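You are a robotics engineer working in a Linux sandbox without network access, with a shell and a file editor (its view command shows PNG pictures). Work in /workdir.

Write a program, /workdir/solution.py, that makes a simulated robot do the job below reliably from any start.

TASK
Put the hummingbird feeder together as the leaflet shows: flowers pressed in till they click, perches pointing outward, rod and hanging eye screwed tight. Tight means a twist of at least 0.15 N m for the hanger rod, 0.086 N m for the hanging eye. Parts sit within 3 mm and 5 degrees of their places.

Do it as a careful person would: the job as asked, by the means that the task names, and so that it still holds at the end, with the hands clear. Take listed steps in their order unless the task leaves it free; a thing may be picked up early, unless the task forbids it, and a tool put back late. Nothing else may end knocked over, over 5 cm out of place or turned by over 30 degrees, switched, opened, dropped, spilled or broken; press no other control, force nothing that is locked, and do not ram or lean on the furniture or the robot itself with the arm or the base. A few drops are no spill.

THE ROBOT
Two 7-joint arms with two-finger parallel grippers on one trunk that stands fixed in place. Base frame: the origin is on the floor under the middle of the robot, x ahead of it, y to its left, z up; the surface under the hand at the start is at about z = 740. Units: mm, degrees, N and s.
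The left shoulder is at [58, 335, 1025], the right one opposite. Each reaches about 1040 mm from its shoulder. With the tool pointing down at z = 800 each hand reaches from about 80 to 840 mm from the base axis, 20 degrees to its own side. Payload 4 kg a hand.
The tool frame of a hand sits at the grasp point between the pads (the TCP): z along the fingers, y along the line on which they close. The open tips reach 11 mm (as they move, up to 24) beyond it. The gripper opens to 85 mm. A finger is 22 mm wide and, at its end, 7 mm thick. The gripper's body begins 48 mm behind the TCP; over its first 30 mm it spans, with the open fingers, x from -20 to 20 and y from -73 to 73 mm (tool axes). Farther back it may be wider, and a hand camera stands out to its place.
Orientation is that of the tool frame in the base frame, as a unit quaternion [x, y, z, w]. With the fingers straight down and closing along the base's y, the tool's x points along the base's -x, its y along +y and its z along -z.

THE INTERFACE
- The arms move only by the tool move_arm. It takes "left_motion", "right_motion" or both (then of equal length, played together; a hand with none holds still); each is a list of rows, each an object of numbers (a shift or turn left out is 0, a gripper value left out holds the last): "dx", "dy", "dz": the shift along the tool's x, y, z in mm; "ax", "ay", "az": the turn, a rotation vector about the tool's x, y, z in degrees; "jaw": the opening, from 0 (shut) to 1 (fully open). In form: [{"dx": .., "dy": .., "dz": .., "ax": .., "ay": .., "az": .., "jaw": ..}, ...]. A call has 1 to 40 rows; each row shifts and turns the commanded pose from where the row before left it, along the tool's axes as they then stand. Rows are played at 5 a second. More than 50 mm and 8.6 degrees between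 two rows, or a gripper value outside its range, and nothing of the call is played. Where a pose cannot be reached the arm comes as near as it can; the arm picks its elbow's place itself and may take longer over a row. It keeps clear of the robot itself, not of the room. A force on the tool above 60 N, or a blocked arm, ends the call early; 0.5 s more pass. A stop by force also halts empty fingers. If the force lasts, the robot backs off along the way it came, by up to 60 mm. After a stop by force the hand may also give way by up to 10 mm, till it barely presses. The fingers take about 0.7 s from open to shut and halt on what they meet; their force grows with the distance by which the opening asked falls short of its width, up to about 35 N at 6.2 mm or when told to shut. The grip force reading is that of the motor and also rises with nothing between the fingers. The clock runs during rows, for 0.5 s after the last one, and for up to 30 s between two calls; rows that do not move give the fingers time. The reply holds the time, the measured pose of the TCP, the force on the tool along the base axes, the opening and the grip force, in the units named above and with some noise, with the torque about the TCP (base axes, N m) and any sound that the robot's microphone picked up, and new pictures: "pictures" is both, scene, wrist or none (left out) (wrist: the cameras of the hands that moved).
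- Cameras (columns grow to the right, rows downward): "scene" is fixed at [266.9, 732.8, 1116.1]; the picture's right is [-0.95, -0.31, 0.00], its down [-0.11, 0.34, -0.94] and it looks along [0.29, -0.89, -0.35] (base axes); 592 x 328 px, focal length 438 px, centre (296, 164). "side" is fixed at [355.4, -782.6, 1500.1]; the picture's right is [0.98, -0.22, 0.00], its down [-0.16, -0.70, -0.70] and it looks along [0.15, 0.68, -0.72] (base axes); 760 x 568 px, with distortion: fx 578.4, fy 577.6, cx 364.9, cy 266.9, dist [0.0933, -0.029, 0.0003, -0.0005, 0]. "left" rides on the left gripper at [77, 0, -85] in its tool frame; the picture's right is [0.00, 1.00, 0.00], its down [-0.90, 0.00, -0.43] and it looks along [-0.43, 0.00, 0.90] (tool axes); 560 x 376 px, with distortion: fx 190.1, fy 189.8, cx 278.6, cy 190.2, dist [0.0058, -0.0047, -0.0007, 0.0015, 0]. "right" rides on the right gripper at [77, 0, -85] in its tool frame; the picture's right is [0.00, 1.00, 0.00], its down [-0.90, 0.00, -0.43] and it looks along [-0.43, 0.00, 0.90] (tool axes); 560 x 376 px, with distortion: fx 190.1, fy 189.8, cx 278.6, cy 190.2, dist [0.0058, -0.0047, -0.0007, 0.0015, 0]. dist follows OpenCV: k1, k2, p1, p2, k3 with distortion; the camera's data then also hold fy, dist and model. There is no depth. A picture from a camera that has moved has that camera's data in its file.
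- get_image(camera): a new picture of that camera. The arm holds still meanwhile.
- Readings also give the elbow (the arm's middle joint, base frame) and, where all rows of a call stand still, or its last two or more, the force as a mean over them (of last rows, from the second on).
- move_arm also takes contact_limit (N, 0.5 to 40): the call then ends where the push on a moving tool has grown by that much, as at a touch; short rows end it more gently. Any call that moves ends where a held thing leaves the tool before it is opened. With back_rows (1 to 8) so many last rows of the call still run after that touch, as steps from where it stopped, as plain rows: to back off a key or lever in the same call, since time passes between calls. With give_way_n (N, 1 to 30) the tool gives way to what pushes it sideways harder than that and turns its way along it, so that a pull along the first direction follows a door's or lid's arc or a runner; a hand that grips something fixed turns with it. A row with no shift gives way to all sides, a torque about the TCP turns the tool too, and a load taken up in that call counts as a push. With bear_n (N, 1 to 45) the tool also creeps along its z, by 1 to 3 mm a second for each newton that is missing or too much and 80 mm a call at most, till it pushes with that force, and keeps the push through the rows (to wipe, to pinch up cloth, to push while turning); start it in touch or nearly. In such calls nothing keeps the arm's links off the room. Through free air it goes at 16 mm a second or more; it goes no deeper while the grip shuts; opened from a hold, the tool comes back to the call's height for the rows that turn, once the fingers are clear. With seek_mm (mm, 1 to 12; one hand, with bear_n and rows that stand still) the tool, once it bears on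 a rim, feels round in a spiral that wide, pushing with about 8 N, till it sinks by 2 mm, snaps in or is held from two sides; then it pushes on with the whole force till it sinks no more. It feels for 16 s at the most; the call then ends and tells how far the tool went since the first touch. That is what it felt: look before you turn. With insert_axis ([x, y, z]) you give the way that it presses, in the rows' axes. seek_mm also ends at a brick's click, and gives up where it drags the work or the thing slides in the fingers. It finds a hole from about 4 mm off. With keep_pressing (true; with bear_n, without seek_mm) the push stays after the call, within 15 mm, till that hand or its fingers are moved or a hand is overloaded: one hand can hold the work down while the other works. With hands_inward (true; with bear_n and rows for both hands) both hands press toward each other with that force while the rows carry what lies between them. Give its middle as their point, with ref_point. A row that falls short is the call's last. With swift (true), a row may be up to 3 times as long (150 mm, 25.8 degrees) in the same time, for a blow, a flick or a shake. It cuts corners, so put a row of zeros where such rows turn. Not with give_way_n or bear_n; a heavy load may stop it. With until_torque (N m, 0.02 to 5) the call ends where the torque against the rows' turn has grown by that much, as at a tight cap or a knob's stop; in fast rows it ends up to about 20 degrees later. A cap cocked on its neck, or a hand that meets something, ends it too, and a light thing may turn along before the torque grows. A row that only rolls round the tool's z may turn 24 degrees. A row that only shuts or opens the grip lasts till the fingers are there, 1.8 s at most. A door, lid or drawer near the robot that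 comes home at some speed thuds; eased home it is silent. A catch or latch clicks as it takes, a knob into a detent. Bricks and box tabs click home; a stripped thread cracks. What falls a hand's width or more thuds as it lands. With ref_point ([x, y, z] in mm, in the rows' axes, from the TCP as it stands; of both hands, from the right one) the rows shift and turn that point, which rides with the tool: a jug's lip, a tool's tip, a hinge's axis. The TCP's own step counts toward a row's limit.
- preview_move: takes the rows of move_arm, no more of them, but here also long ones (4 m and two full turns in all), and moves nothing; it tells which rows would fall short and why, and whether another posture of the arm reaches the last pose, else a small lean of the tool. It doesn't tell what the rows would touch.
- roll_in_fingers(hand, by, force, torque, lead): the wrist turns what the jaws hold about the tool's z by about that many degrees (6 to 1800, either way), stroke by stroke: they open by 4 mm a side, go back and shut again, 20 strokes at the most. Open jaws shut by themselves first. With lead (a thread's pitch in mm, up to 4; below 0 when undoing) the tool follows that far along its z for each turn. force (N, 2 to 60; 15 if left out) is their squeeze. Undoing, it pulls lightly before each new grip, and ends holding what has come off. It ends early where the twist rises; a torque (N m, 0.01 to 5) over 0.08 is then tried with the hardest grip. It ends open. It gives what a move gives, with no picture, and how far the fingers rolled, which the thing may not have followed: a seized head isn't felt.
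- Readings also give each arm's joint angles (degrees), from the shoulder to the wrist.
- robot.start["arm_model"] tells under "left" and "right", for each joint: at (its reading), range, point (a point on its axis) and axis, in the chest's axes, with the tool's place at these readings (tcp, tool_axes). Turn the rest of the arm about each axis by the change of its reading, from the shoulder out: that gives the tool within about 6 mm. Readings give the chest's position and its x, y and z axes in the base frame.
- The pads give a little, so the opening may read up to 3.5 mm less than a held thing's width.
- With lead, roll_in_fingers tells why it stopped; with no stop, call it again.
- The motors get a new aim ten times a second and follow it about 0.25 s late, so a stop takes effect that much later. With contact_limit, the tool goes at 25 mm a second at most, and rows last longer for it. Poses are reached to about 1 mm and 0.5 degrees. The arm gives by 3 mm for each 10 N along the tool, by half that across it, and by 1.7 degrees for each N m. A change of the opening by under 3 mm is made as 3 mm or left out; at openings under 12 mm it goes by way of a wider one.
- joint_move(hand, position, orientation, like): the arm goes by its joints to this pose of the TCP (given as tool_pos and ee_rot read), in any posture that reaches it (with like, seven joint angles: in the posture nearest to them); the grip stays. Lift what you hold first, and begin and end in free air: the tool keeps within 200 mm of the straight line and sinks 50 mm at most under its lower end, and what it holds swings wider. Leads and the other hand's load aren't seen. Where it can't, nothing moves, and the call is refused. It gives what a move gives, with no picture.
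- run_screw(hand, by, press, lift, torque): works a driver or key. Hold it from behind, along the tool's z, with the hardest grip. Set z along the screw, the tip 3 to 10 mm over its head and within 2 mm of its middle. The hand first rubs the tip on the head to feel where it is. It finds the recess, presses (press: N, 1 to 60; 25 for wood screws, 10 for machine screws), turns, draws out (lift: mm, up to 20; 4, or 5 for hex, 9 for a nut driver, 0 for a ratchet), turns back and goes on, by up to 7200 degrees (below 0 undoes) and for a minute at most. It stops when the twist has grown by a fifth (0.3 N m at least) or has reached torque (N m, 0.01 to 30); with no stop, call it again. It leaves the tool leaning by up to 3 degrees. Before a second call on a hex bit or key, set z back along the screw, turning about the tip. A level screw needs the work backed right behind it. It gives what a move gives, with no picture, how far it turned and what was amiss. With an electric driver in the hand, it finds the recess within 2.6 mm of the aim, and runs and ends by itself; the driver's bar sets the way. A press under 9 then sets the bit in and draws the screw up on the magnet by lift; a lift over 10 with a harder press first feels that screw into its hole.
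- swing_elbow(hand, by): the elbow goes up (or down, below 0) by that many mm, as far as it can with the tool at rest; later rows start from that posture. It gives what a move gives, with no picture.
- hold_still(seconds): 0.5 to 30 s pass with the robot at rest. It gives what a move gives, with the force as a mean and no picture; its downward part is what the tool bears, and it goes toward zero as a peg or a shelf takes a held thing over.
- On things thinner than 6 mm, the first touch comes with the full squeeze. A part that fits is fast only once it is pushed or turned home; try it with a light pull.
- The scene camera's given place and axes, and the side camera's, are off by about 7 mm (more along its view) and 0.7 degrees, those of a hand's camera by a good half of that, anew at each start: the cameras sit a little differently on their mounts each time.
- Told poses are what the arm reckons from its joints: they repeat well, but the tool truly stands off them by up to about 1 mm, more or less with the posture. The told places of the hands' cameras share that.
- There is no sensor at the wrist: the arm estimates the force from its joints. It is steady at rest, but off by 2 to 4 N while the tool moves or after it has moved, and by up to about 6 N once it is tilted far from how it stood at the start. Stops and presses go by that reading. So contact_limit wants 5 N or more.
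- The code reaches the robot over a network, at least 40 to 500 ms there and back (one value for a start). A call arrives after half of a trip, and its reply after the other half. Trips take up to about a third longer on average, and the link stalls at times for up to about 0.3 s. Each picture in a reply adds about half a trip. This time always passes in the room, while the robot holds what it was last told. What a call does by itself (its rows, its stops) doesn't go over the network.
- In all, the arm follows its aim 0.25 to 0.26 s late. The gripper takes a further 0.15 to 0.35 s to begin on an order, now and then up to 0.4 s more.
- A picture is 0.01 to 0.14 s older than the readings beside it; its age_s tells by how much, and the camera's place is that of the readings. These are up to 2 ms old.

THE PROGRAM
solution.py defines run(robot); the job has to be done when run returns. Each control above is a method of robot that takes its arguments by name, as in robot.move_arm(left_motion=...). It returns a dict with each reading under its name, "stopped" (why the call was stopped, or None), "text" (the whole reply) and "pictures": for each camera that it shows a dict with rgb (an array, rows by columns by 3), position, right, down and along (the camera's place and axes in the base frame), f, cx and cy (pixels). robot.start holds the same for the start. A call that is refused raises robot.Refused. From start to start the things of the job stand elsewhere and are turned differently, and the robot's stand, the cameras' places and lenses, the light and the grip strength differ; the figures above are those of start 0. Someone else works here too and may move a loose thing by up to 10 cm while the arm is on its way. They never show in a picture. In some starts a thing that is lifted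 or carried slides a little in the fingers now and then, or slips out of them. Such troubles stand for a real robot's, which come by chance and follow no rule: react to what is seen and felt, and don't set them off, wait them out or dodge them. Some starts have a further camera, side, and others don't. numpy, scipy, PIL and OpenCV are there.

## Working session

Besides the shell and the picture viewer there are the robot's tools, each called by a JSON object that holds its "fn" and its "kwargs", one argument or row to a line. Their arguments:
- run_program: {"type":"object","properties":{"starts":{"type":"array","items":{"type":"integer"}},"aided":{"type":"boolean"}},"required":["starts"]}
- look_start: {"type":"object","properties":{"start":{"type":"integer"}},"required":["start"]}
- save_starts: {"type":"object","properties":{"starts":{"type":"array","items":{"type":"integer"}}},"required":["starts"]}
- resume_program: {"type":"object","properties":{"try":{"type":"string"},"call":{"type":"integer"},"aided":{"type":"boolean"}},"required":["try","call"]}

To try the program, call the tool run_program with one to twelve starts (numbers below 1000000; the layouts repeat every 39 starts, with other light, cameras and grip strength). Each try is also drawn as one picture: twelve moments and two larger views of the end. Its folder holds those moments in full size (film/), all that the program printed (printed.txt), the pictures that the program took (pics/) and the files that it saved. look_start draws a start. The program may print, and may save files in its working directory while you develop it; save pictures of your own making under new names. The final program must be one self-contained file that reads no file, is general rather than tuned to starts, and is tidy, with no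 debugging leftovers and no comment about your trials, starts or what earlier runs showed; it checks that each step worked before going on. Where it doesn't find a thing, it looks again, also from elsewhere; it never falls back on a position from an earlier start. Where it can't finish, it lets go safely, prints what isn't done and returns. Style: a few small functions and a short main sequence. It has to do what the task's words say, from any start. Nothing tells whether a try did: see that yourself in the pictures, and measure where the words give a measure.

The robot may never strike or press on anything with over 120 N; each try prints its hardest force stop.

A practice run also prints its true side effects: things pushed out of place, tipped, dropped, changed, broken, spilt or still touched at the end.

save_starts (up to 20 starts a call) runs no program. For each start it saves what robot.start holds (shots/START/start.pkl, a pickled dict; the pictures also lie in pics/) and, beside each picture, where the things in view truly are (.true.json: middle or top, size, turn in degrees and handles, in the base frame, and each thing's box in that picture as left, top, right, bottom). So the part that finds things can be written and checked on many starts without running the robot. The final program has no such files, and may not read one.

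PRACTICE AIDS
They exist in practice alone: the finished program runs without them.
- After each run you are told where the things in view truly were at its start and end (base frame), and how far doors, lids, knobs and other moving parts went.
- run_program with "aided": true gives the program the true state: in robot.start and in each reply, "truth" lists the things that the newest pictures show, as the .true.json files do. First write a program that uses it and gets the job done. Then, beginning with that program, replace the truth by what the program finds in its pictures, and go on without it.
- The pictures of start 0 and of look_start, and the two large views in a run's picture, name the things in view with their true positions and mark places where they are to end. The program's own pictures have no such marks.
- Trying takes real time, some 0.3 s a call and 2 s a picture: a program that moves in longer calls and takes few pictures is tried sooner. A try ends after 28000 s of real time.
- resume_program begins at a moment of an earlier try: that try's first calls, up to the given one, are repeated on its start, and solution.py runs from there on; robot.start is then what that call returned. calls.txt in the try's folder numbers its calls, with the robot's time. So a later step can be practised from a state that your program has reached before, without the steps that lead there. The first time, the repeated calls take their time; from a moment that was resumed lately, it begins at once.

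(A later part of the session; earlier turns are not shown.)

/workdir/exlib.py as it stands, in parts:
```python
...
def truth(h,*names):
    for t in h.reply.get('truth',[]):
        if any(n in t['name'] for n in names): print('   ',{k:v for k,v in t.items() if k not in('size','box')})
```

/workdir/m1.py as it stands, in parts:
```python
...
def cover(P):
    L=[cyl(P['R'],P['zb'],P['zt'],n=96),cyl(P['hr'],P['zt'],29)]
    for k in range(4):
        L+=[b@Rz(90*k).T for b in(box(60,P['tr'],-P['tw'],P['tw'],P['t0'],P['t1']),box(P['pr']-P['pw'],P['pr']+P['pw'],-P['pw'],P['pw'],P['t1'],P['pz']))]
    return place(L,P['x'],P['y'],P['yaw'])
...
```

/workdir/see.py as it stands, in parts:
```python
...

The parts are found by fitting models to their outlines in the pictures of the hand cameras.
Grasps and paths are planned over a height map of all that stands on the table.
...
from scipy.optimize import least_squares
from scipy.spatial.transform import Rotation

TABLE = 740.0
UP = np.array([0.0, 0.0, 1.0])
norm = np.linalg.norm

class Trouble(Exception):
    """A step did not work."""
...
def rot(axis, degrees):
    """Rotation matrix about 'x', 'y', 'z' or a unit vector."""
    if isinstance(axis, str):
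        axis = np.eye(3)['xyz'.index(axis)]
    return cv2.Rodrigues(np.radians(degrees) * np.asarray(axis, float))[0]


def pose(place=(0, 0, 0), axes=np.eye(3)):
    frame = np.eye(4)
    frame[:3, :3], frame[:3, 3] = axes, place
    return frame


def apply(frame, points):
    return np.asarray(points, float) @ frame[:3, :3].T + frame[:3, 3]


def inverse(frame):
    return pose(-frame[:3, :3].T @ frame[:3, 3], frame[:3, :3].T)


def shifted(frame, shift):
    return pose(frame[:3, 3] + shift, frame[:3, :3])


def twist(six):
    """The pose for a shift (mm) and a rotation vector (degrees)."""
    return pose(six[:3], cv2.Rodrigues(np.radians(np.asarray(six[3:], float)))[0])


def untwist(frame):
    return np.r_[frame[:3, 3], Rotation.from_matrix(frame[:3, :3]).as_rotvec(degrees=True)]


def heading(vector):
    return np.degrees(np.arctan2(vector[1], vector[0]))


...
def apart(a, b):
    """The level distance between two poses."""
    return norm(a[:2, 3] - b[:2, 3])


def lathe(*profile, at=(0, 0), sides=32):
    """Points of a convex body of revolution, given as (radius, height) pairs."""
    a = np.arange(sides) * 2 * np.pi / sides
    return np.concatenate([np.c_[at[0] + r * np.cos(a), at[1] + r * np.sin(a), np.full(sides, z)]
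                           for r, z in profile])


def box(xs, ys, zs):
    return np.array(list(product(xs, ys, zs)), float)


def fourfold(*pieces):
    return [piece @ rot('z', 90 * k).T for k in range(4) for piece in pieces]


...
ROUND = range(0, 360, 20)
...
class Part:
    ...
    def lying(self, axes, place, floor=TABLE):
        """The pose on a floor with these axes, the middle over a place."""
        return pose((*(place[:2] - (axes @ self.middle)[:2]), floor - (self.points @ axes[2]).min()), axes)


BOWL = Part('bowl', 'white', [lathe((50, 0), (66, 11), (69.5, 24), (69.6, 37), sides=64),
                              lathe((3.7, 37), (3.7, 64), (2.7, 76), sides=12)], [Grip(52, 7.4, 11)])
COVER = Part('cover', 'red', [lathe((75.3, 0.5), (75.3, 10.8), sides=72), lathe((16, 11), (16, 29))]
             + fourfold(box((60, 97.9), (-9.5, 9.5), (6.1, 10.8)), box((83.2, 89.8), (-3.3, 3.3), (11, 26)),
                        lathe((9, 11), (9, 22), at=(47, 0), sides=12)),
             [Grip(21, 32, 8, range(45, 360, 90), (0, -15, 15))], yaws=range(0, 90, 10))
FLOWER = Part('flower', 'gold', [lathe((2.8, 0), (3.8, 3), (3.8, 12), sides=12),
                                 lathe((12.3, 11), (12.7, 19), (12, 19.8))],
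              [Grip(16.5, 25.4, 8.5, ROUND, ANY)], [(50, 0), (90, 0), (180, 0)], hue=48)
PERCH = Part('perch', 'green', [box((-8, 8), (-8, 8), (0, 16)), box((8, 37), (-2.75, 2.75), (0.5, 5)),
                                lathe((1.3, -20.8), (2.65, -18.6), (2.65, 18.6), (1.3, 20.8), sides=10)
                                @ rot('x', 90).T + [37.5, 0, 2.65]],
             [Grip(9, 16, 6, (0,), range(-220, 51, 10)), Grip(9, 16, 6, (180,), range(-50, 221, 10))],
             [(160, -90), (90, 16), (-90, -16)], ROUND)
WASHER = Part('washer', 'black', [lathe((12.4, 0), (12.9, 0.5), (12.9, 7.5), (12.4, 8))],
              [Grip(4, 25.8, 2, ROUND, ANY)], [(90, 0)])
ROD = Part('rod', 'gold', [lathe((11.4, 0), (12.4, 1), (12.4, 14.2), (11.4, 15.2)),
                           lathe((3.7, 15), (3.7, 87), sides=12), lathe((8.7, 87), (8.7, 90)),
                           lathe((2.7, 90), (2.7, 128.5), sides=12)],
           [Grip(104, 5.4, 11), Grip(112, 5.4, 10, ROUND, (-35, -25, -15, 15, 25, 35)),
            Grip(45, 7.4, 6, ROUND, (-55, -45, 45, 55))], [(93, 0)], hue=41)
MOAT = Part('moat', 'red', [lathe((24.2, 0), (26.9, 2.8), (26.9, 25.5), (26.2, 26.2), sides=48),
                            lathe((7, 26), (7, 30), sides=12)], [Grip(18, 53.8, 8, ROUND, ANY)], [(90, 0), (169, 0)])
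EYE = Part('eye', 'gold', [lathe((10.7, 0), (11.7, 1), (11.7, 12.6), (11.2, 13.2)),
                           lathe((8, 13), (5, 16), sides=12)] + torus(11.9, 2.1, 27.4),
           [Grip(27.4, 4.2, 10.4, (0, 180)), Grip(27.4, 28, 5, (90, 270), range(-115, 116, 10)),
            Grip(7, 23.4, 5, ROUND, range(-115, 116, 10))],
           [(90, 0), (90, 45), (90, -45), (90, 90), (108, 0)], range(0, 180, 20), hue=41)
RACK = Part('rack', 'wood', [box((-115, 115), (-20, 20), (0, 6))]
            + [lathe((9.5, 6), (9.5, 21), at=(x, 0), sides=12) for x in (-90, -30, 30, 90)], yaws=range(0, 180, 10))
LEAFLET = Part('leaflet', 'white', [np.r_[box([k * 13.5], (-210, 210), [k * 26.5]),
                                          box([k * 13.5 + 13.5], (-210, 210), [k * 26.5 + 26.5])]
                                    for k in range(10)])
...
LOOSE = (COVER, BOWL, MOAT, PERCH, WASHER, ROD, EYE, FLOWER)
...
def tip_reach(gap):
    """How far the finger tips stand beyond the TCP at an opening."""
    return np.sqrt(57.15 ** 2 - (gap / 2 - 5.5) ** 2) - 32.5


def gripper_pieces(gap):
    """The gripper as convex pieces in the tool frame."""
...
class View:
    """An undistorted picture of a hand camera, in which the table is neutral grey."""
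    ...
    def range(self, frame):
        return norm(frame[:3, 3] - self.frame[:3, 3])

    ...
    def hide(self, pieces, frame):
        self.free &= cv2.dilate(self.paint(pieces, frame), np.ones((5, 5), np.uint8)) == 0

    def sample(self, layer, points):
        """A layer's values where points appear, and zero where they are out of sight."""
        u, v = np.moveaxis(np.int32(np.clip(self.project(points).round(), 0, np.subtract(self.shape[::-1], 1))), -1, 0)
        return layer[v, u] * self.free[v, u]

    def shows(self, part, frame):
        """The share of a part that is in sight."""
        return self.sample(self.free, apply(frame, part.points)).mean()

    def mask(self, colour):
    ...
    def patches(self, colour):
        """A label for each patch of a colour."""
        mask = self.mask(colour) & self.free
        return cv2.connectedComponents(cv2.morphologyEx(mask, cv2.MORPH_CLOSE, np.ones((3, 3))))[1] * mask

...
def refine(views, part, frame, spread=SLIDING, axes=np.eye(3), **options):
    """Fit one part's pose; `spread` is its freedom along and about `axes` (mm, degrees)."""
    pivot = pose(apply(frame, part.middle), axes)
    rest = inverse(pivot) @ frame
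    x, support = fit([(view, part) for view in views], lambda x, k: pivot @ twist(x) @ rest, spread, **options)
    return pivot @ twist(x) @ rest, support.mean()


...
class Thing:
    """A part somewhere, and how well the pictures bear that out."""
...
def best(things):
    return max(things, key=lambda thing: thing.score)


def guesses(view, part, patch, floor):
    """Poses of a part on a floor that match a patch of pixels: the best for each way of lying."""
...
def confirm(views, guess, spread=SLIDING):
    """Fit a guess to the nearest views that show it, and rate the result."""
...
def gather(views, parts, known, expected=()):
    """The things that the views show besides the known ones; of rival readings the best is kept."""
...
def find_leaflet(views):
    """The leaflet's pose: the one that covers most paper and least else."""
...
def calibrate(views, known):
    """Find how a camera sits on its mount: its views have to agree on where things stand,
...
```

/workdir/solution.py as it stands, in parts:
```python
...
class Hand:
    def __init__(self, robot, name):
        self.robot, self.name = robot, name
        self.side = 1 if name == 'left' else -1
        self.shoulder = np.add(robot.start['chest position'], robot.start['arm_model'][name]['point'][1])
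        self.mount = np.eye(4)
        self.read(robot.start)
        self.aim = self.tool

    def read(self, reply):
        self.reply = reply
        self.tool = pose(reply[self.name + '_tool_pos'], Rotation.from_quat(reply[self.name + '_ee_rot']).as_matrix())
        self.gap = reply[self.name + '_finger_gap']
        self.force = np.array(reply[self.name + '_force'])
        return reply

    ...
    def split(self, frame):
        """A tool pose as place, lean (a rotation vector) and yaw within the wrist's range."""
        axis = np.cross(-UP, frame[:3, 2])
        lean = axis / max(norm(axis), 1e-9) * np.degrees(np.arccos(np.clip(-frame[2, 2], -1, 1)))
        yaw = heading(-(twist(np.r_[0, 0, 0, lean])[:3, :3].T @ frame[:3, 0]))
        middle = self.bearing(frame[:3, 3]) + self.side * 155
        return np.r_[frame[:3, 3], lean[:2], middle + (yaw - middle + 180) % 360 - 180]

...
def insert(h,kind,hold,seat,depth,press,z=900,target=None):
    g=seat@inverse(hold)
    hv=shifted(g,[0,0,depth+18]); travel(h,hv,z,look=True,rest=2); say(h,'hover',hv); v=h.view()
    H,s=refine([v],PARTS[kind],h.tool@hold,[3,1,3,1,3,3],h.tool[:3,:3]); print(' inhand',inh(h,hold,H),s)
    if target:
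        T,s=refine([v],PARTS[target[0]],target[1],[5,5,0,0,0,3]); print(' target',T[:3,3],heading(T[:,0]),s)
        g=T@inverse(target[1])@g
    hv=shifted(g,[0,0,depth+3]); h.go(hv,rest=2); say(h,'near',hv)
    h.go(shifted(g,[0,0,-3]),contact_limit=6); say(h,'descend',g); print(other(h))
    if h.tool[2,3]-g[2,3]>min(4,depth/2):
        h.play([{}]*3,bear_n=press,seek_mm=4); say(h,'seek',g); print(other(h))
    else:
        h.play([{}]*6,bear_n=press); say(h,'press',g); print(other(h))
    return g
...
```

View /workdir/v/m.png

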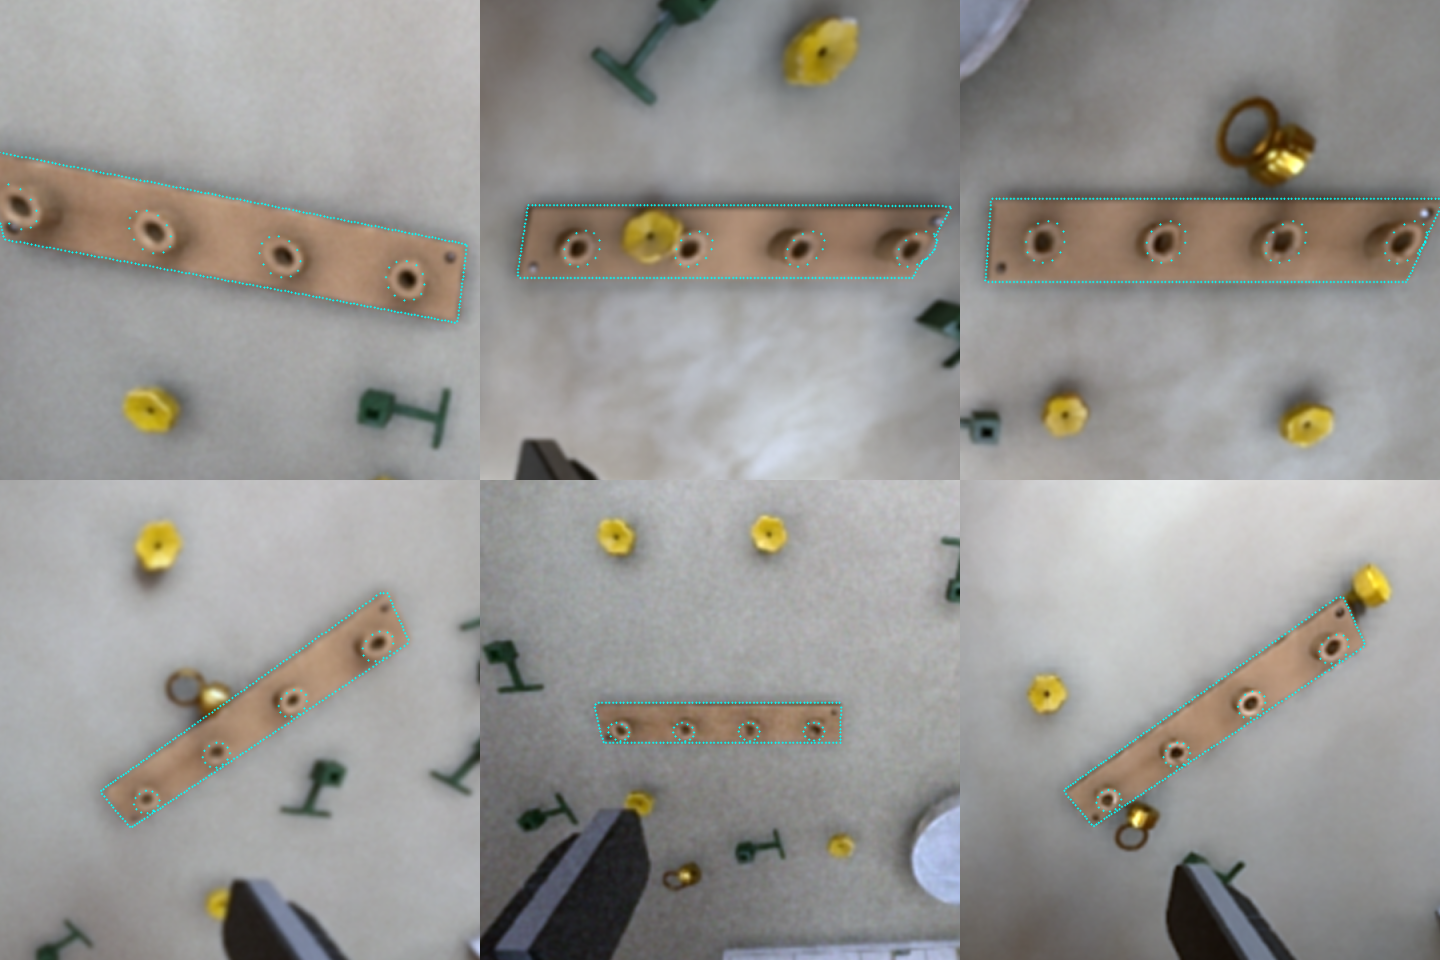

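```bash
cd /workdir && sed -i 's/lathe((9.5, 6), (9.5, 21), at/lathe((8.7, 6), (8.7, 20), at/' see.py && cat > act.py <<'E'
from see import *  #DBG
from dbg import log  #DBG

# ---------------------------------------------------------------- room to move

def filled(pieces, spacing):
    """Points that fill convex pieces."""
    points = [np.concatenate(pieces)]
    for piece in pieces:
        corners = piece[::len(piece) // 32 + 1]
        share = np.linspace(0, 1, int(np.ptp(piece, axis=0).max() / spacing) + 2)[:, None, None, None]
        points.append((corners[:, None] * share + corners * (1 - share)).reshape(-1, 3))
    points = np.concatenate(points)
    return points[np.unique(points // spacing, axis=0, return_index=True)[1]]


@lru_cache(None)
def hand_shape(*gaps):
    """Points of the finger ends and of the rest of the hand, at these openings."""
    pieces = [gripper_pieces(gap) for gap in gaps]
    ends = [piece for each in pieces for piece in (each[0], each[4])]
    rest = [piece for each in pieces for piece in each[1:4] + each[5:-1]]
    rest += [lathe((46, -85), (46, -360), sides=12), box((30, 102), (-24, 24), (-125, -72)),
             box((0, 90), (-48, 48), (-215, -140))]
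    return np.r_[np.concatenate(ends), filled(ends, 4)], filled(rest, 11)


class Terrain:
    """Height maps of things on the table, in which they are grown by 2, 6, 12 and 24 mm."""

    def __init__(self, things):
        heights, self.maps = np.full((900, 650), TABLE, np.float32), []
        pieces = [apply(thing.frame, piece) for thing in things for piece in thing.part.pieces]
        for piece in sorted(pieces, key=lambda piece: piece[:, 2].max()):
            cv2.fillConvexPoly(heights, cv2.convexHull(self.cells(piece)), piece[:, 2].max())
        for size in (3, 5, 7, 13):
            heights = cv2.dilate(heights, cv2.getStructuringElement(cv2.MORPH_ELLIPSE, (size, size)))
            self.maps.append(heights)

    @staticmethod
    def cells(points):
        return np.int32(np.clip(points[:, :2] / 2 + (0.5, 450.5), 0, (649, 899)))

    def depths(self, points):
        """How far points reach down into each map."""
        u, v = self.cells(points).T
        return np.array([(heights[v, u] - points[:, 2]).max() for heights in self.maps])

    def crowding(self, tool, grip):
        """A cost for how close the hand comes to things; infinite if it would touch them."""
        ends, rest = (self.depths(apply(tool, points)) for points in hand_shape(grip.width, grip.width + PLAY))
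        hits = (ends > -0.8) | (rest[[1, 2, 3, 3]] > -5)
        return np.inf if hits[0] else hits[1:] @ (4, 2, 1)


def open_ground(things, places):
    """How far each place is from the nearest thing."""
    points = np.concatenate([apply(thing.frame, filled(thing.part.pieces, 10)) for thing in things])
    return KDTree(points[:, :2]).query(places[:, :2])[0]


# ---------------------------------------------------------------- the hands

DOWN = np.diag([-1.0, 1.0, -1.0])
ROW = ('dx', 'dy', 'dz', 'ax', 'ay', 'az')
PLAY = 12  # how much wider than a part the fingers open
WRIST, FOREARM, UPPER_ARM = 309.5, 314.0, 421.0


def raised(frame, height):
    return shifted(frame, UP * height)


def lean(tools):
    return np.degrees(np.arccos(np.clip(-tools[..., 2, 2], -1, 1)))


class Hand:
    """One arm. `aim` is its commanded pose, `tool` the measured one, `load` what it holds."""

    def __init__(self, robot, name):
        self.robot, self.name, self.side = robot, name, 1 if name == 'left' else -1
        self.shoulder = np.add(robot.start['chest position'], robot.start['arm_model'][name]['point'][1])
        self.mount, self.load, self.heard = np.eye(4), None, ''
        self.read(robot.start)
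        self.aim = self.tool

    def read(self, reply):
        self.reply, self.gap = reply, reply[self.name + '_finger_gap']
        self.tool = pose(reply[self.name + '_tool_pos'], Rotation.from_quat(reply[self.name + '_ee_rot']).as_matrix())
        self.heard += str(reply.get('heard', ''))

    def view(self):
        return View(self.reply['pictures'][self.name], self.mount, self.gap)

    def arm(self, tools):
        """The line from the shoulder to the wrist."""
        return tools[..., :3, 3] - WRIST * tools[..., :3, 2] - self.shoulder

    def roll(self, tools):
        """How far the tool is turned from having its camera toward the shoulder, the way the wrist can."""
        x, z = tools[..., :3, 0], tools[..., :3, 2]
        return (self.side * (heading(z * x[..., 2:] / (z[..., 2:] - 1) - x) - heading(self.arm(tools))) + 10) % 360 - 10

    def stance(self, place, roll, slant=(0, 0)):
        """The tool pose at a place with this roll, leaning by the rotation vector `slant`."""
        frame = twist(np.r_[place, slant, 0])
        return frame @ pose(axes=rot('z', heading(self.arm(frame @ pose(axes=DOWN))) + self.side * roll) @ DOWN)

    def strain(self, tools):
        """A cost for how awkward tool poses are; infinite where they are out of reach."""
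        arm = self.arm(tools)
        span, wrist = norm(arm, axis=-1), arm + self.shoulder
        pitch = np.arcsin(arm[..., 2] / span) - np.arccos(np.clip(
            (span ** 2 + FOREARM ** 2 - UPPER_ARM ** 2) / (2 * FOREARM * span), -1, 1))
        ahead = (arm[..., :2] * tools[..., :2, 2]).sum(-1) / norm(arm[..., :2], axis=-1)
        bend = np.degrees(np.arccos(np.clip(np.cos(pitch) * ahead + np.sin(pitch) * tools[..., 2, 2], -1, 1)))
        slack = np.min([(720 - span) / 40, (span - 290) / 60, (105 - bend) / 15, (bend - 12) / 20,
                        (168 - 0.7 * lean(tools) - abs(self.roll(tools) - 180)) / 25, (64 - lean(tools)) / 5,
                        (wrist[..., 0] - 200) / 50, (wrist[..., 1] * self.side + 300) / 50], axis=0)
        return np.where(slack < 0, np.inf, 2 * np.maximum(1 - slack, 0) + 0.06 * lean(tools))

    def within_reach(self, tool):
        """The pose, moved level toward or away from the shoulder as far as the arm needs."""
        arm = self.arm(tool)
        level = np.clip(norm(arm[:2]), *np.sqrt(np.maximum(np.square([285, 724]) - arm[2] ** 2, 200 ** 2)))
        return shifted(tool, arm * (1, 1, 0) * (level / norm(arm[:2]) - 1))

    def between(self, start, goal, step=44, turn=7.6):
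        """The poses of the rows that lead from one pose to another."""
        ends = [np.r_[tool[:3, 3], self.roll(tool), np.cross(-UP, tool[:3, 2])[:2]
                      * lean(tool) / max(norm(tool[:2, 2]), 1e-9)] for tool in (start, goal)]
        count = int(max(norm(goal[:3, 3] - start[:3, 3]) / step, abs(ends[1][3] - ends[0][3]) / turn)) + 1
        while True:
            way = [self.within_reach(self.stance(s[:3], s[3], s[4:])) for s in np.linspace(*ends, count + 1)[1:]]
            steps = np.array([untwist(inverse(a) @ b) for a, b in zip([start] + way, way)])
            if count > 99 or max(norm(steps[:, :3], axis=1).max() / step, norm(steps[:, 3:], axis=1).max() / turn) < 1.1:
                return way
            count += 1

    def play(self, rows, look=False, **options):
        """Run rows; tells whether a touch ended them."""
        for k in range(0, len(rows), 40):
            if look and k + 40 >= len(rows):
                options['pictures'] = 'wrist'
            self.read(self.robot.move_arm(**{self.name + '_motion': rows[k:k + 40]}, **options))
            for row in rows[k:k + 40]:
                self.aim = self.aim @ twist([row.get(key, 0) for key in ROW])
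            error, stopped = untwist(inverse(self.aim) @ self.tool), self.reply['stopped']
            log(self, 'play', len(rows), options, error)  #DBG
            if 'bear_n' in options and not stopped:
                self.aim = self.tool @ pose((0, 0, 0.3 * max(self.reply[self.name + '_force'][2], 0)))
            elif stopped or norm(error) > 2:
                self.aim = self.tool
            else:
                self.aim = self.aim @ twist(0.3 * error)
            if stopped and 'contact_limit' in options and 'left the tool' not in stopped:
                return True
            if stopped and 'seek_mm' not in options or 'out of reach' in self.reply['text']:
                raise Trouble(stopped or 'a pose was out of reach')
        return False

    def go(self, *goals, gap=None, **options):
        """Move through poses, pausing at each; an empty hand moves faster."""
        options.setdefault('swift', not self.load and 'contact_limit' not in options)
        way = [self.aim]
        for goal in goals:
            if norm(untwist(inverse(way[-1]) @ goal)) > 0.3:
                way += self.between(way[-1], goal, *(70, 16) * options['swift'])
                way += way[-1:]
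        rows = [dict(zip(ROW, untwist(inverse(a) @ b).tolist())) for a, b in zip(way, way[1:])] + [{}]
        if gap is not None:
            rows[0]['jaw'] = gap / 85
        return self.play(rows, **options)

    def lower(self, goal):
        """Move gently until a touch; tells how far above the goal the tool stays."""
        self.go(goal, contact_limit=6)
        return self.tool[2, 3] - goal[2, 3]

    def jaws(self, gap, **options):
        self.play([{'jaw': gap / 85}], **options)

    def bear(self, force, rows, **options):
        """Run rows while pressing, then take the push away; tells the tool's height under the push."""
        self.play(rows, bear_n=force, **options)
        height = self.tool[2, 3]
        self.play([{'dz': -0.3 * force}, {}])
        return height


# ---------------------------------------------------------------- planning

# A part's pose in the tool frame, with the grip that gives it and a cost for how insecure that is.
Hold = namedtuple('Hold', 'grip frame cost')
Plan = namedtuple('Plan', 'cost hand thing hold tool goal seat')


@lru_cache(None)
def holds(part):
    found = []
    for grip in part.grips:
        for yaw, tilt in product(grip.yaws, grip.leans):
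            axes, short = rot('z', yaw) @ rot('y', tilt) @ DOWN, min(grip.depth, 4)
            for side, depth in {(0, grip.depth), *((side, short) for side in (-7, -4, 0, 4, 7) if tilt)}:
                tool = pose(UP * grip.height - axes @ (side, 0, tip_reach(grip.width) - depth), axes)
                found.append(Hold(grip, inverse(tool), 0.08 * side ** 2 + 0.2 * (grip.depth - depth)))
    return found


def plan(hand, thing, terrain, goals, most_lean=64, roll=None):
    """The cheapest way for a hand to take a thing to one of the goals, which are (pose, seat, cost)."""
    options = holds(thing.part)
    grasps = inverse(np.array([hold.frame for hold in options]))
    picks = thing.frame @ grasps
    skew = np.degrees(abs(picks[:, 2, 1]))
    costs = (hand.strain(picks) + [hold.cost for hold in options] + np.where(skew > 20, np.inf, 0.15 * skew)
             + 0.004 * abs(hand.roll(picks) - hand.roll(hand.aim)))
    usable = np.flatnonzero(costs < np.inf)
    costs[usable] += [terrain.crowding(picks[k], options[k].grip) for k in usable]
    usable = np.flatnonzero(costs < np.inf)
    puts = np.array([goal[0] for goal in goals]) @ grasps[usable, None]
    totals = (costs[usable, None] + hand.strain(puts) + [goal[2] for goal in goals]
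              + np.where((lean(puts) > most_lean) | (abs(puts[..., 2, 1]) > 0.35), np.inf, 9 * abs(puts[..., 2, 1]))
              + (0.003 * abs(hand.roll(puts) - hand.roll(picks[usable, None])) if roll is None
                 else 0.2 * abs(hand.roll(puts) - 180 - hand.side * roll)))
    chosen = Plan(np.inf, *[None] * 6)
    for i, j in zip(*np.unravel_index(np.argsort(totals, axis=None)[:4000], totals.shape)):
        if totals[i, j] >= chosen.cost:
            break
        hold = options[usable[i]]
        cost = totals[i, j] + terrain.crowding(puts[i, j], hold.grip)
        if cost < chosen.cost:
            chosen = Plan(cost, hand, thing, hold, picks[usable[i]], *goals[j][:2])
    return chosen


def resting_goals(hand, thing, others):
    """Poses on free ground in easy reach: standing, or else lying with the top toward the shoulder."""
    places = box(range(330, 640, 20), np.arange(0, 560, 20) * hand.side, [TABLE])
    merit = (np.minimum(open_ground(others, places) - thing.part.radius, 90)
             - 0.25 * abs(norm((places - hand.shoulder)[:, :2], axis=1) - 490) - 0.05 * norm(places - thing.middle, axis=1))
    place, part = places[merit.argmax()], thing.part
    goals = [(part.lying(rot('z', yaw), place), None, 0) for yaw in range(0, 360, 10)]
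    for rest in part.rests[1:2]:
        axes = rot('z', heading(hand.shoulder - place) - heading(rest[:, 2])) @ rest
        goals += [(part.lying(axes @ rot('z', spin), place), None, 30) for spin in (ROUND if len(part.yaws) == 1 else [0])]
    return goals


# ---------------------------------------------------------------- the bench

# A step of the leaflet. Seats are poses on the cover. Coming down, the part meets the feeder `entry`
# above its seat and comes to rest `proud` above it. `lean` limits the tool's lean, and `roll` is
# the wrist's roll from the middle of its range with which a part that is screwed on has to arrive.
Step = namedtuple('Step', 'part seats entry proud lean finish roll', defaults=(None,))
Load = namedtuple('Load', 'plan frame seen')
UNDER_COVER = pose((0, 0, -29))


class Bench:
    """What stands on the table, and the moves that keep clear of it."""

    def __init__(self, robot):
        self.hands = [Hand(robot, 'left'), Hand(robot, 'right')]
        self.hand = self.hands[0]
        self.fixed, self.loose, self.mounted, self.feeder = [], [], [], None

    def known(self):
        return self.fixed + [Thing(part, self.feeder @ seat) for part, seat in self.mounted]

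    def things(self, without=None):
        return self.known() + [thing for thing in self.loose if thing is not without]

    def use(self, hand):
        if hand is not self.hand:
            self.park()
        self.hand = hand

    def park(self):
        self.travel(self.hand.stance((380, 480 * self.hand.side, 990), np.clip(self.hand.roll(self.hand.aim), 15, 320)))

    def headroom(self, tools, gap=None):
        """The height at which the hand and its load pass all things at each of these poses."""
        hand, terrain = self.hand, Terrain(self.things())
        body = np.concatenate(hand_shape(round(hand.gap), round(gap or hand.gap)))
        if hand.load:
            body = np.r_[body, apply(hand.load.frame, filled(hand.load.plan.thing.part.pieces, 8))]
        return max(tool[2, 3] + terrain.depths(apply(tool, body))[-1] for tool in tools) + 18

    def travel(self, goal, **options):
        """Go up as far as needed, across, and down to the goal."""
        start = self.hand.aim
        height = self.headroom([start] + self.hand.between(start, goal, 20, 7), options.get('gap'))
        self.hand.go(*(raised(tool, max(0, height - tool[2, 3])) for tool in (start, goal)), goal, **options)

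    def look(self, tool, **options):
        """A view from the nearest free pose above this one."""
        tool = self.hand.within_reach(tool)
        self.travel(raised(tool, max(0, self.headroom([tool], options.get('gap')) - tool[2, 3])), look=True, **options)
        return self.hand.view()

    def viewpoint(self, thing, axes):
        """The tool pose with these axes from which the camera sees a thing clear of the fingers."""
        radius = thing.part.radius
        return pose(thing.middle - axes @ (35 + 0.3 * radius, 0, 50 + radius + thing.part.middle[2]), axes)

    def sweep(self, inner=520, outer=690, roll=15):
        """Views of the whole table from both hands."""
        views = {}
        for hand in self.hands:
            self.use(hand)
            stances = [hand.stance((inner, 120 * hand.side, 920), roll + 95 * k) for k in range(4)]
            stances += [hand.stance((outer, 400 * hand.side, 930), 200, (0, -10)),
                        hand.stance((380, 480 * hand.side, 990), roll + 90)]
            views[hand] = [self.look(stance, gap=85) for stance in stances]
        return views

    def survey(self):
        """Calibrate the cameras and find everything on the table."""
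        first = {hand: hand.view() for hand in self.hands}
        self.hand = self.hands[1]
        views = {hand: views + [first[hand]] for hand, views in self.sweep().items()}
        every = sum(views.values(), [])
        self.fixed = [Thing(LEAFLET, find_leaflet(every))]
        for hand in self.hands:
            hand.mount = calibrate(views[hand], self.fixed)
            log(hand, 'mount', untwist(hand.mount))  #DBG
        self.fixed = [Thing(LEAFLET, find_leaflet(every))]
        self.fixed += sorted(gather(every, (RACK,), self.fixed), key=lambda rack: rack.score)[-1:]
        self.notice(every)

    def notice(self, views):
        """Bring the loose things up to date where these views show them well."""
        shown = [thing for thing in self.loose if any(
            view.range(thing.frame) < 330 and view.shows(thing.part, thing.frame) > 0.8 for view in views)]
        self.loose = [thing for thing in self.loose if thing not in shown]
        parts = [part for part in LOOSE if part in (FLOWER, PERCH) or part not in dict(self.mounted)]
        self.loose += gather(views, parts, self.things(), shown)
        log(self.hand, 'notice', [thing for thing in self.loose if thing not in shown], self.fixed)  #DBG

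    def base(self):
        """The part that shows where the feeder stands, and its seat."""
        return self.mounted[min(1, len(self.mounted) - 1)]

    def refit(self, view):
        """Measure where the feeder stands."""
        (part, seat), load = self.base(), self.hand.load
        if load:
            view = copy(view)
            view.free = view.free.copy()
            view.hide(load.plan.thing.part.pieces, self.hand.tool @ load.frame)
        frame, support = refine([view], part, self.feeder @ seat, (8, 8, 0, 0, 0, 5 * (part is COVER)),
                                spans=(8, 5, 3, 2, 1.5))
        log(self.hand, 'refit', untwist(inverse(self.feeder @ seat) @ frame), support)  #DBG
        if support < 0.55:
            raise Trouble('the feeder is not where it stood')
        self.feeder = frame @ inverse(seat)

    def spin(self, view):
        """By how much the tabs have turned since the feeder was measured, within a quarter turn."""
        tabs = np.concatenate(fourfold(box((84, 90, 95), (-6, 0, 6), [11])))
        hit = 2 * np.int32(view.mask('red') | view.mask('green')) - 1
        return max(range(-45, 45), key=lambda yaw: view.sample(hit, apply(self.feeder, tabs @ rot('z', yaw).T)).sum())

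    def find_feeder(self, views):
        part, seat = self.base()
        rivals = [Thing(part, self.feeder @ seat)]
        for view in views:
            labels = view.patches(part.colour)
            for label in np.flatnonzero(np.bincount(labels.ravel())[1:] > 800) + 1:
                rivals += guesses(view, part, np.argwhere(labels == label)[:, ::-1], rivals[0].frame[2, 3])
        found = best(confirm(views, rival) for rival in rivals)
        if found.score > 0.5:
            self.feeder = shifted(self.feeder, (found.middle - rivals[0].middle) * (1, 1, 0))
            self.feeder = self.feeder @ pose(axes=rot('z', self.spin(views[-1]) * (part is COVER)))

    def look_around(self, *places):
        """Look over places from above and take in what has changed."""
        hand = self.hand
        roll = np.clip(hand.roll(hand.aim), 75, 285)
        views = [self.look(hand.stance((*place[:2], 940), roll + turn) @ pose((-50, 0, 0)), gap=85)
                 for place in places for turn in (-50, 50)]
        if self.mounted:
            self.find_feeder(views)
        self.notice(views)

    def search(self):
        """Look over the whole table again, from other places than before."""
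        self.searches = getattr(self, 'searches', 0) + 1
        views = sum(self.sweep(*((400, 600, 50), (590, 720, 30))[self.searches % 2]).values(), [])
        if self.mounted:
            self.find_feeder(views)
        self.loose = []
        self.notice(views)

    def choose(self, part, goals, step=None):
        """The best plan for a part: straight to one of the goals, or else by way of free ground."""
        plans, count = [], len(step.seats) - sum(other is part for other, _ in self.mounted) if step else 1
        for thing in sorted((thing for thing in self.loose if thing.part is part), key=lambda t: -t.score)[:count]:
            terrain = Terrain(self.things(thing))
            for hand in self.hands:
                extra = (hand is not self.hand) + norm(thing.middle - hand.aim[:3, 3]) / 200
                choice = plan(hand, thing, terrain, goals, *((step.lean, step.roll) if step else ()))
                if choice.cost > 14:
                    detour = plan(hand, thing, terrain, resting_goals(hand, thing, self.things(thing)))
                    choice = min(choice, detour._replace(cost=detour.cost + 12), key=lambda choice: choice.cost)
                plans.append(choice._replace(cost=choice.cost + extra))
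        plans = [choice for choice in plans if choice.hand]
        return min(plans, key=lambda choice: choice.cost) if plans else None

    def approach(self, part, goals, step=None):
        """Look at a part from close by until a plan for it stands."""
        looked = None
        for _ in range(7):
            choice = self.choose(part, goals, step)
            log(self.hand, 'plan', choice)  #DBG
            if not choice:
                self.search()
            elif (looked is not None and choice.hand is self.hand and choice.thing.score > 0.55
                  and norm(choice.thing.middle - looked) < 25):
                return choice
            else:
                self.use(choice.hand)
                tool, gap = self.viewpoint(choice.thing, choice.tool[:3, :3]), choice.hold.grip.width + PLAY
                aside = 70 * np.sign((self.hand.aim[:3, 3] - tool[:3, 3]) @ tool[:3, 1] or 1)
                self.notice([self.look(tool @ pose((0, aside, -25)), gap=gap), self.look(tool)][::-1])
                looked = choice.thing.middle
        raise Trouble(f'found no way to take the {part.name}')

    def in_hand(self, view):
        """The pose of the load in the tool frame, as a view shows it."""
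        hand = self.hand
        seen, support = refine([view], hand.load.plan.thing.part, hand.tool @ hand.load.frame, (4, 2, 0, 0, 5, 0),
                               hand.tool[:3, :3], spans=(4, 2.5, 1.5, 1.5))
        log(hand, 'in hand', untwist(inverse(hand.tool) @ seen @ inverse(hand.load.frame)), support)  #DBG
        return inverse(hand.tool) @ seen

    def pick(self, choice):
        hand, width = self.hand, choice.hold.grip.width
        self.loose.remove(choice.thing)
        above = raised(choice.tool, apply(choice.thing.frame, choice.thing.part.points)[:, 2].max() + 5
                       - apply(choice.tool, hand_shape(width)[0])[:, 2].min())
        self.loose.append(choice.thing)
        self.travel(above, gap=width + PLAY)
        if hand.lower(choice.tool) > 2.5:
            raise Trouble(f'the fingers met something beside the {choice.thing.part.name}')
        frame = inverse(hand.tool) @ choice.thing.frame
        frame = shifted(frame, (0, -apply(frame, UP * choice.hold.grip.height)[1], 0))
        hand.jaws(0, look=True)
        if not max(width - 4.5, 2) < hand.gap < width + 2.5:
            raise Trouble(f'the fingers missed the {choice.thing.part.name}')
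        self.loose.remove(choice.thing)
        hand.load = Load(choice, frame, None)
        hand.load = hand.load._replace(seen=self.in_hand(hand.view()))

    def release(self):
        self.hand.jaws(min(85, self.hand.gap + PLAY))
        self.hand.load = None

    def put_down(self, goal):
        """Set the load down on the table."""
        hand, part = self.hand, self.hand.load.plan.thing.part
        tool = goal @ inverse(hand.load.frame)
        self.travel(raised(tool, 10))
        hand.lower(raised(tool, -1.5))
        self.release()
        self.loose.append(Thing(part, goal))

    def recover(self):
        """After trouble: put back what the hand holds, and see how things stand."""
        hand = self.hand
        places = [hand.aim[:3, 3]]
        if hand.load and hand.gap > hand.load.plan.hold.grip.width - 4.5 and 'left the tool' not in hand.reply['text']:
            self.put_down(hand.load.plan.thing.frame)
        self.release()
        self.look_around(*places)

    def persist(self, action, *arguments):
        """Do an action, and try it again after trouble."""
        for _ in range(6):
            try:
                return action(self, *arguments)
            except (Trouble, self.hand.robot.Refused) as trouble:
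                print(f'Trying again: {trouble}.')
                log(self.hand, 'TROUBLE', trouble)  #DBG
                self.recover()
        raise Trouble('it went wrong too often')


# ---------------------------------------------------------------- the steps

def site_bowl(bench):
    """Have the bowl stand where both hands reach it and the feeder has room."""
    bowls = [thing for thing in bench.loose if thing.part is BOWL]
    if not bowls:
        bench.search()
        raise Trouble('the bowl was not found')
    bowl = best(bowls)
    places = np.r_[[bowl.frame[:3, 3]], box(range(340, 620, 10), range(-200, 201, 10), [TABLE])]
    room = np.min([open_ground([thing], places) + {COVER: 50, LEAFLET: -15}.get(thing.part, 0)
                   for thing in bench.things(bowl)], axis=0)
    spans = np.array([norm((places - hand.shoulder)[:, :2], axis=1) for hand in bench.hands])
    merit = np.minimum(room, 140) - np.maximum(spans.max(0) - 610, 0) - 0.02 * norm(places - places[0], axis=1)
    frame = bowl.frame
    log(bench.hand, 'site', places[0], merit[0], places[merit.argmax()], merit.max())  #DBG
    if merit[0] < merit.max() - 15:
        choice = bench.approach(BOWL, [(pose(places[merit.argmax()], rot('z', yaw)), None, 0) for yaw in ROUND])
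        bench.pick(choice)
        bench.put_down(choice.goal)
        bowl, frame = bench.loose[-1], choice.goal
    bench.loose.remove(bowl)
    bench.feeder, bench.mounted = frame @ inverse(UNDER_COVER), [(BOWL, UNDER_COVER)]


def fetch(bench, step):
    """Get a part into the hand in a way in which it can be set on the feeder."""
    taken = [seat for part, seat in bench.mounted if part is step.part]
    spins = [pose(axes=rot('z', yaw)) for yaw in ([0] if step.part is PERCH else range(0, 360, 10))]
    seats = [seat @ spin for seat in step.seats if all(apart(seat, other) > 1 for other in taken) for spin in spins]
    for _ in range(4):
        choice = bench.approach(step.part, [(bench.feeder @ seat, seat, 0) for seat in seats], step)
        bench.pick(choice)
        if choice.seat is not None:
            return choice.seat
        bench.put_down(choice.goal)
    raise Trouble(f'the {step.part.name} would not stand up')


def insert(bench, step, seat):
    """Bring the load over its seat and lower it until it rests there."""
    hand, load = bench.hand, bench.hand.load

    def tool(height):
        return raised(bench.feeder @ seat @ inverse(load.frame), height)

    lookout = tool(step.entry + 18)
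    if step.part is COVER:  # it hides the bowl from above
        lookout = lookout @ pose((-30, 170 * np.sign((hand.aim - lookout)[:3, 3] @ lookout[:3, 1] or 1), 0))
    view = bench.look(lookout)
    slide = untwist(bench.in_hand(view) @ inverse(load.seen))
    bench.refit(view)
    if step.part is COVER:
        bench.travel(tool(step.entry + 18))
    hand.go(tool(step.entry + 3))
    if step.part is PERCH:  # the feeder would tip before a miss is felt
        hand.lower(tool(step.entry - 5))
        hand.play([{}], look=True)
        bench.refit(hand.view())
    short = hand.lower(tool(0.5 if step.part is PERCH else -2))
    if short > step.proud + 4.5 and step.part is not PERCH:
        hand.bear(10, [{}] * 3, seek_mm=4)
        short = hand.lower(pose((*hand.aim[:2, 3], tool(-2)[2, 3]), hand.aim[:3, :3]))
    log(hand, 'inserted', step.part.name, short)  #DBG
    if short > step.proud + 4.5:
        raise Trouble(f'the {step.part.name} did not go in')


def let_go(bench, seat):
    bench.release()


def settle_cover(bench, seat):
    hand = bench.hand
    bench.feeder = pose(bench.feeder[:3, 3], rot('z', heading((hand.tool @ hand.load.frame)[:3, 0])))
    seat[:] = np.eye(4)
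    bench.release()


def press_flower(bench, seat):
    """Push the flower home with the shut finger tips."""
    hand = bench.hand
    bench.release()
    top = hand.stance(apply(bench.feeder @ seat, UP * (19.8 + tip_reach(0))), hand.roll(hand.aim))
    hand.go(raised(hand.aim, 18), raised(top, 6))
    hand.jaws(0)
    for force in (25, 38):
        height = hand.bear(force, [{}] * 7) - top[2, 3]
        log(hand, 'pressed', height, hand.heard)  #DBG
        if 'snap' in hand.heard or abs(height) < 1.2:
            return
    bench.loose.append(Thing(FLOWER, bench.feeder @ raised(seat, 3)))
    raise Trouble('a flower did not click')


def check_perch(bench, seat):
    bench.release()
    perch = Thing(PERCH, bench.feeder @ seat)
    view = bench.look(bench.viewpoint(perch, bench.hand.aim[:3, :3]))
    bench.refit(view)
    perch = confirm([view], Thing(PERCH, bench.feeder @ seat))
    off = untwist(inverse(bench.feeder @ seat) @ perch.frame)
    log(bench.hand, 'perch', off, perch.score)  #DBG
    if perch.score < 0.5 or norm(off[:2]) > 2.5 or abs(off[5]) > 3:
        bench.loose += [perch] * bool(perch.score > 0.5)
        raise Trouble('a perch does not sit straight')


def stroke(hand, degrees, force):
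    """Screw in by so much while pressing; tells the tool's height at the end."""
    return hand.bear(force, [{'az': 24}] * (degrees // 24) + [{}] * 2)


def turn_back(bench, seat, height, degrees, opening):
    """Open the fingers and turn them back about the feeder's axis; gives a view from there."""
    hand = bench.hand
    hand.jaws(opening)
    hand.load = None
    roll = hand.roll(hand.aim) + hand.side * degrees
    hand.go(raised(hand.aim, 4), hand.stance(apply(bench.feeder @ seat, UP * height), roll), look=True)
    view = hand.view()
    spin = bench.spin(view)
    bench.feeder = bench.feeder @ pose(axes=rot('z', spin))
    bench.refit(view)
    return spin


def screw_rod(bench, seat):
    """Turn the rod by its collar with the palm on its top until it sinks no more, then hard."""
    hand, palm = bench.hand, 128.5 - 48
    stroke(hand, 288, 8)
    heights, above = [np.inf], 30
    for _ in range(16):
        turn_back(bench, seat, palm + above, 288, 32)
        seated = pose(apply(bench.feeder @ seat, UP * palm), hand.aim[:3, :3])
        above = hand.lower(raised(seated, -3)) + 1
        hand.jaws(0)
        if not 14 < hand.gap < 20 or above < 2:
            raise Trouble('the rod does not stand on the stud')
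        home = len(heights) > 2 and heights[-1] < 1.8 and heights[-2] - heights[-1] < 0.35
        heights.append(stroke(hand, *((96, 30) if home else (288, 8))) - seated[2, 3])
        log(hand, 'rod', above, heights[-1])  #DBG
        if home:
            return hand.jaws(32)
    raise Trouble('the rod does not screw down')


def screw_eye(bench, seat):
    """Turn the eye until the whole feeder, pressed on the table, turns along."""
    hand, ring = bench.hand, 18 + tip_reach(4.2)
    for k in range(16):
        stroke(hand, (216, 144)[k % 2], 9)
        spin = turn_back(bench, seat, ring + 3, 180, 38)
        log(hand, 'eye', spin)  #DBG
        if abs(spin) > 10 and k > 3:
            return
        hand.go(pose(apply(bench.feeder @ seat, UP * (ring + 1)), hand.aim[:3, :3]))
        hand.jaws(0)
        if hand.gap < 2:
            raise Trouble('the eye does not sit on the rod')
    raise Trouble('the eye does not screw down')


def mount(bench, step):
    seat = fetch(bench, step)
    bench.hand.heard = ''
    insert(bench, step, seat)
    step.finish(bench, seat)
    bench.mounted.append((step.part, seat))


def seats(place, count=1):
    return [pose(axes=rot('z', 90 * k)) @ pose(place) for k in range(count)]


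STEPS = (
    Step(COVER, seats((0, 0, 0)), 47, 0, 16, settle_cover),
    Step(FLOWER, seats((47, 0, 13), 4), 9, 3, 36, press_flower),
    Step(PERCH, seats((86.5, 0, 11), 4), 15, 0, 36, check_perch),
    Step(WASHER, seats((0, 0, 29)), 18, 0, 31, let_go),
    Step(ROD, seats((0, 0, 37)), 10, 6, 1, screw_rod, 144),
    Step(MOAT, seats((0, 0, 127)), 39, 0, 31, let_go),
    Step(EYE, seats((0, 0, 157)), 9, 3, 1, screw_eye, 108),
)


def run(robot):
    bench, todo = Bench(robot), [step for step in STEPS for _ in step.seats]
    try:
        bench.survey()
        bench.persist(site_bowl)
        while todo:
            bench.persist(mount, todo[0])
            todo.pop(0)
        print('The feeder is put together.')
    except (Trouble, robot.Refused) as trouble:
        print(f'Not done ({trouble}):', ', '.join(step.part.name for step in todo))
    bench.park()
E
cat > dbg.py <<'E'
import numpy as _np, time as _time
_np.set_printoptions(precision=2,suppress=True,linewidth=200)
_T0=_time.time()
def _f(x):
    n=type(x).__name__
    if n=='Thing': return f"{x.part.name}{x.frame[:3,3].round(1)} y{_np.degrees(_np.arctan2(x.frame[1,0],x.frame[0,0])):.0f} t{_np.degrees(_np.arccos(min(1,x.frame[2,2]))):.0f} s{x.score:.2f}"
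    if n=='Plan': return f"cost {x.cost:.1f} {x.hand.name} {_f(x.thing)} w{x.hold.grip.width} hc{x.hold.cost:.1f} lean {_np.degrees(_np.arccos(min(1,-x.tool[2,2]))):.0f} roll {x.hand.roll(x.tool):.0f} -> {x.goal[:3,3].round()} t{_np.degrees(_np.arccos(min(1,x.goal[2,2]))):.0f} {'seat' if x.seat is not None else 'ground'}"
    if isinstance(x,(list,tuple)): return '['+'; '.join(map(_f,x))+']'
    if isinstance(x,float): return f'{x:.2f}'
    return str(x)
def log(h,tag,*a):
    r=h.reply; s=f"[{r['clock']}|{_time.time()-_T0:.0f}] {h.name[0]} {tag} "+' '.join(map(_f,a))
    if tag=='play':
        s+=f" p={h.tool[:3,3]} roll={h.roll(h.tool):.0f} gap={h.gap} F={r[h.name+'_force']} Tz={r[h.name+'_torque'][2]} q7={r[h.name+'_joint angles'][6]} {r.get('heard') or ''} {(r['stopped'] or '')[:110]}"
        if 'seek_mm' in s or 'short' in r['text']: s+=' TEXT '+' '.join(l for l in r['text'].split('\n') if not l.startswith(('left_','right_','chest','clock')))[:400]
        if r.get('truth') and h.load: s+=' TRUTH '+str([(t['centre'],t['yaw'],t['tilt']) for t in r['truth'] if h.load.plan.thing.part.name in t['name'] and _np.linalg.norm(_np.array(t['centre'])-h.tool[:3,3])<90])
    open('log.txt','a').write(s+'\n')
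E
cat > build.py <<'E'
import sys,re
final=len(sys.argv)>1
see=open('see.py').read(); act=open('act.py').read()
act=act.replace('from see import *  #DBG\n','').replace('from dbg import log  #DBG\n','' if final else open('dbg.py').read())
s=see.rstrip()+'\n\n\n'+act.lstrip()
if final: s=''.join(l for l in s.splitlines(True) if '#DBG' not in l)
open('solution.py','w').write(s); compile(s,'solution.py','exec'); print(len(s.splitlines()),'lines')
E
python - <<'E'
s=open('/workdir/see.py').read()
s=s.replace("from scipy.spatial.transform","from scipy.spatial import KDTree\nfrom scipy.spatial.transform")
s=s.replace("""def inverse(frame):
    return pose(-frame[:3, :3].T @ frame[:3, 3], frame[:3, :3].T)


""","").replace("norm = np.linalg.norm","norm, inverse = np.linalg.norm, np.linalg.inv")
s=s.replace("np.arctan2(vector[1], vector[0])","np.arctan2(vector[..., 1], vector[..., 0])")
open('/workdir/see.py','w').write(s)
E
python build.py
```

```text
1239 lines
```

```bash
cd /workdir && cat > t13.py <<'E'
from see import *
import pickle,tab,sv
D=sv.load(16)
print({(t['name'],tuple(t['centre']),t['yaw'],t['tilt']) for d in D for t in d[3] if t['name'].split()[-1] in('perch','eye','cover')})
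D=sv.load(38)
print({(t['name'],tuple(t['centre']),t['yaw'],t['tilt']) for d in D for t in d[3] if t['name'].split()[-1] in('flower','eye')})
R={}
for s in range(39):
    d=pickle.load(open(f'shots/{s}/start.pkl','rb'))
    V=[View(d['pictures'][h],np.eye(4),85) for h in('left','right')]
    r=gather(V,(RACK,),[])
    R[s]=best(r).frame if r else None
    print(s,r and (best(r).frame[:2,3].round(),round(heading(best(r).frame[:,0])),round(best(r).score,2)),len(tab.truth(s)),end=' | ')
pickle.dump(R,open('v/racks.pkl','wb'))
E
python t13.py | sed 's/np.float64//g;s/array//g'
```

```text
{('feeder cover', (516.0, 220.0, 754.0), -125.0, 0), ('green perch', (817.0, -292.0, 748.0), -97.0, 0), ('green perch', (406.0, -87.0, 748.0), 60.0, 0), ('green perch', (278.0, -233.0, 748.0), 68.0, 0), ('green perch', (575.0, -189.0, 748.0), 86.0, 0), ('hanging eye', (699.0, -104.0, 752.0), -36.0, 90)}
{('feeder flower', (400.0, -457.0, 750.0), -158.0, 0), ('feeder flower', (478.0, -255.0, 748.0), -178.0, 50), ('hanging eye', (536.0, -470.0, 752.0), 32.0, 90), ('feeder flower', (533.0, -166.0, 750.0), 31.0, 0), ('feeder flower', (360.0, -121.0, 750.0), -85.0, 0)}
0 (([ 491., -335.]), 90, (0.84)) 14 | 1 (([ 499., -399.]), 90, (0.77)) 14 | 2 (([ 495., -280.]), 90, (0.85)) 15 | 3 (([ 498., -378.]), 90, (0.83)) 14 | 4 (([ 547., -433.]), 91, (0.83)) 14 | 5 (([ 545., -428.]), 90, (0.77)) 14 | 6 (([ 498., -281.]), 90, (0.86)) 15 | 7 (([ 545., -239.]), 90, (0.83)) 14 | 8 (([ 648., -338.]), 90, (0.83)) 14 | 9 (([ 499., -286.]), 90, (0.83)) 14 | 10 (([ 544., -230.]), 90, (0.78)) 14 | 11 (([ 494., -279.]), 91, (0.76)) 14 | 12 (([ 508., -292.]), 91, (0.74)) 14 | 13 (([ 491., -333.]), 90, (0.86)) 14 | 14 (([ 549., -432.]), 91, (0.82)) 14 | 15 (([ 548., -430.]), 90, (0.57)) 14 | 16 (([ 494., -276.]), 89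, (0.86)) 15 | 17 (([ 498., -278.]), 90, (0.87)) 14 | 18 (([ 542., -328.]), 90, (0.68)) 14 | 19 (([ 273., -360.]), 90, (0.87)) 14 | 20 (([ 498., -277.]), 90, (0.63)) 15 | 21 (([ 219., -153.]), 90, (0.67)) 14 | 22 (([ 545., -284.]), 90, (0.73)) 14 | 23 (([ 495., -233.]), 90, (0.74)) 14 | 24 (([ 498., -382.]), 90, (0.81)) 14 | 25 (([ 545., -328.]), 90, (0.75)) 14 | 26 (([ 495., -325.]), 90, (0.69)) 15 | 27 (([ 492., -278.]), 90, (0.85)) 14 | 28 (([ 494., -381.]), 90, (0.86)) 14 | 29 (([ 596., -384.]), 90, (0.84)) 14 | 30 (([ 495., -279.]), 90, (0.84)) 15 | 31 (([ 539., -380.]), 89, (0.59)) 14 | 32 (([ 548., -329.]), 90, (0.84)) 14 | 33 (([ 492., -332.]), 90, (0.77)) 14 | 34 (([ 222., -275.]), 90, (0.85)) 14 | 35 (([ 498., -277.]), 90, (0.55)) 15 | 36 (([ 548., -429.]), 90, (0.56)) 14 | 37 (([ 591., -427.]), 90, (0.77)) 14 | 38 (([ 495., -384.]), 90, (0.8)) 15 | 
```

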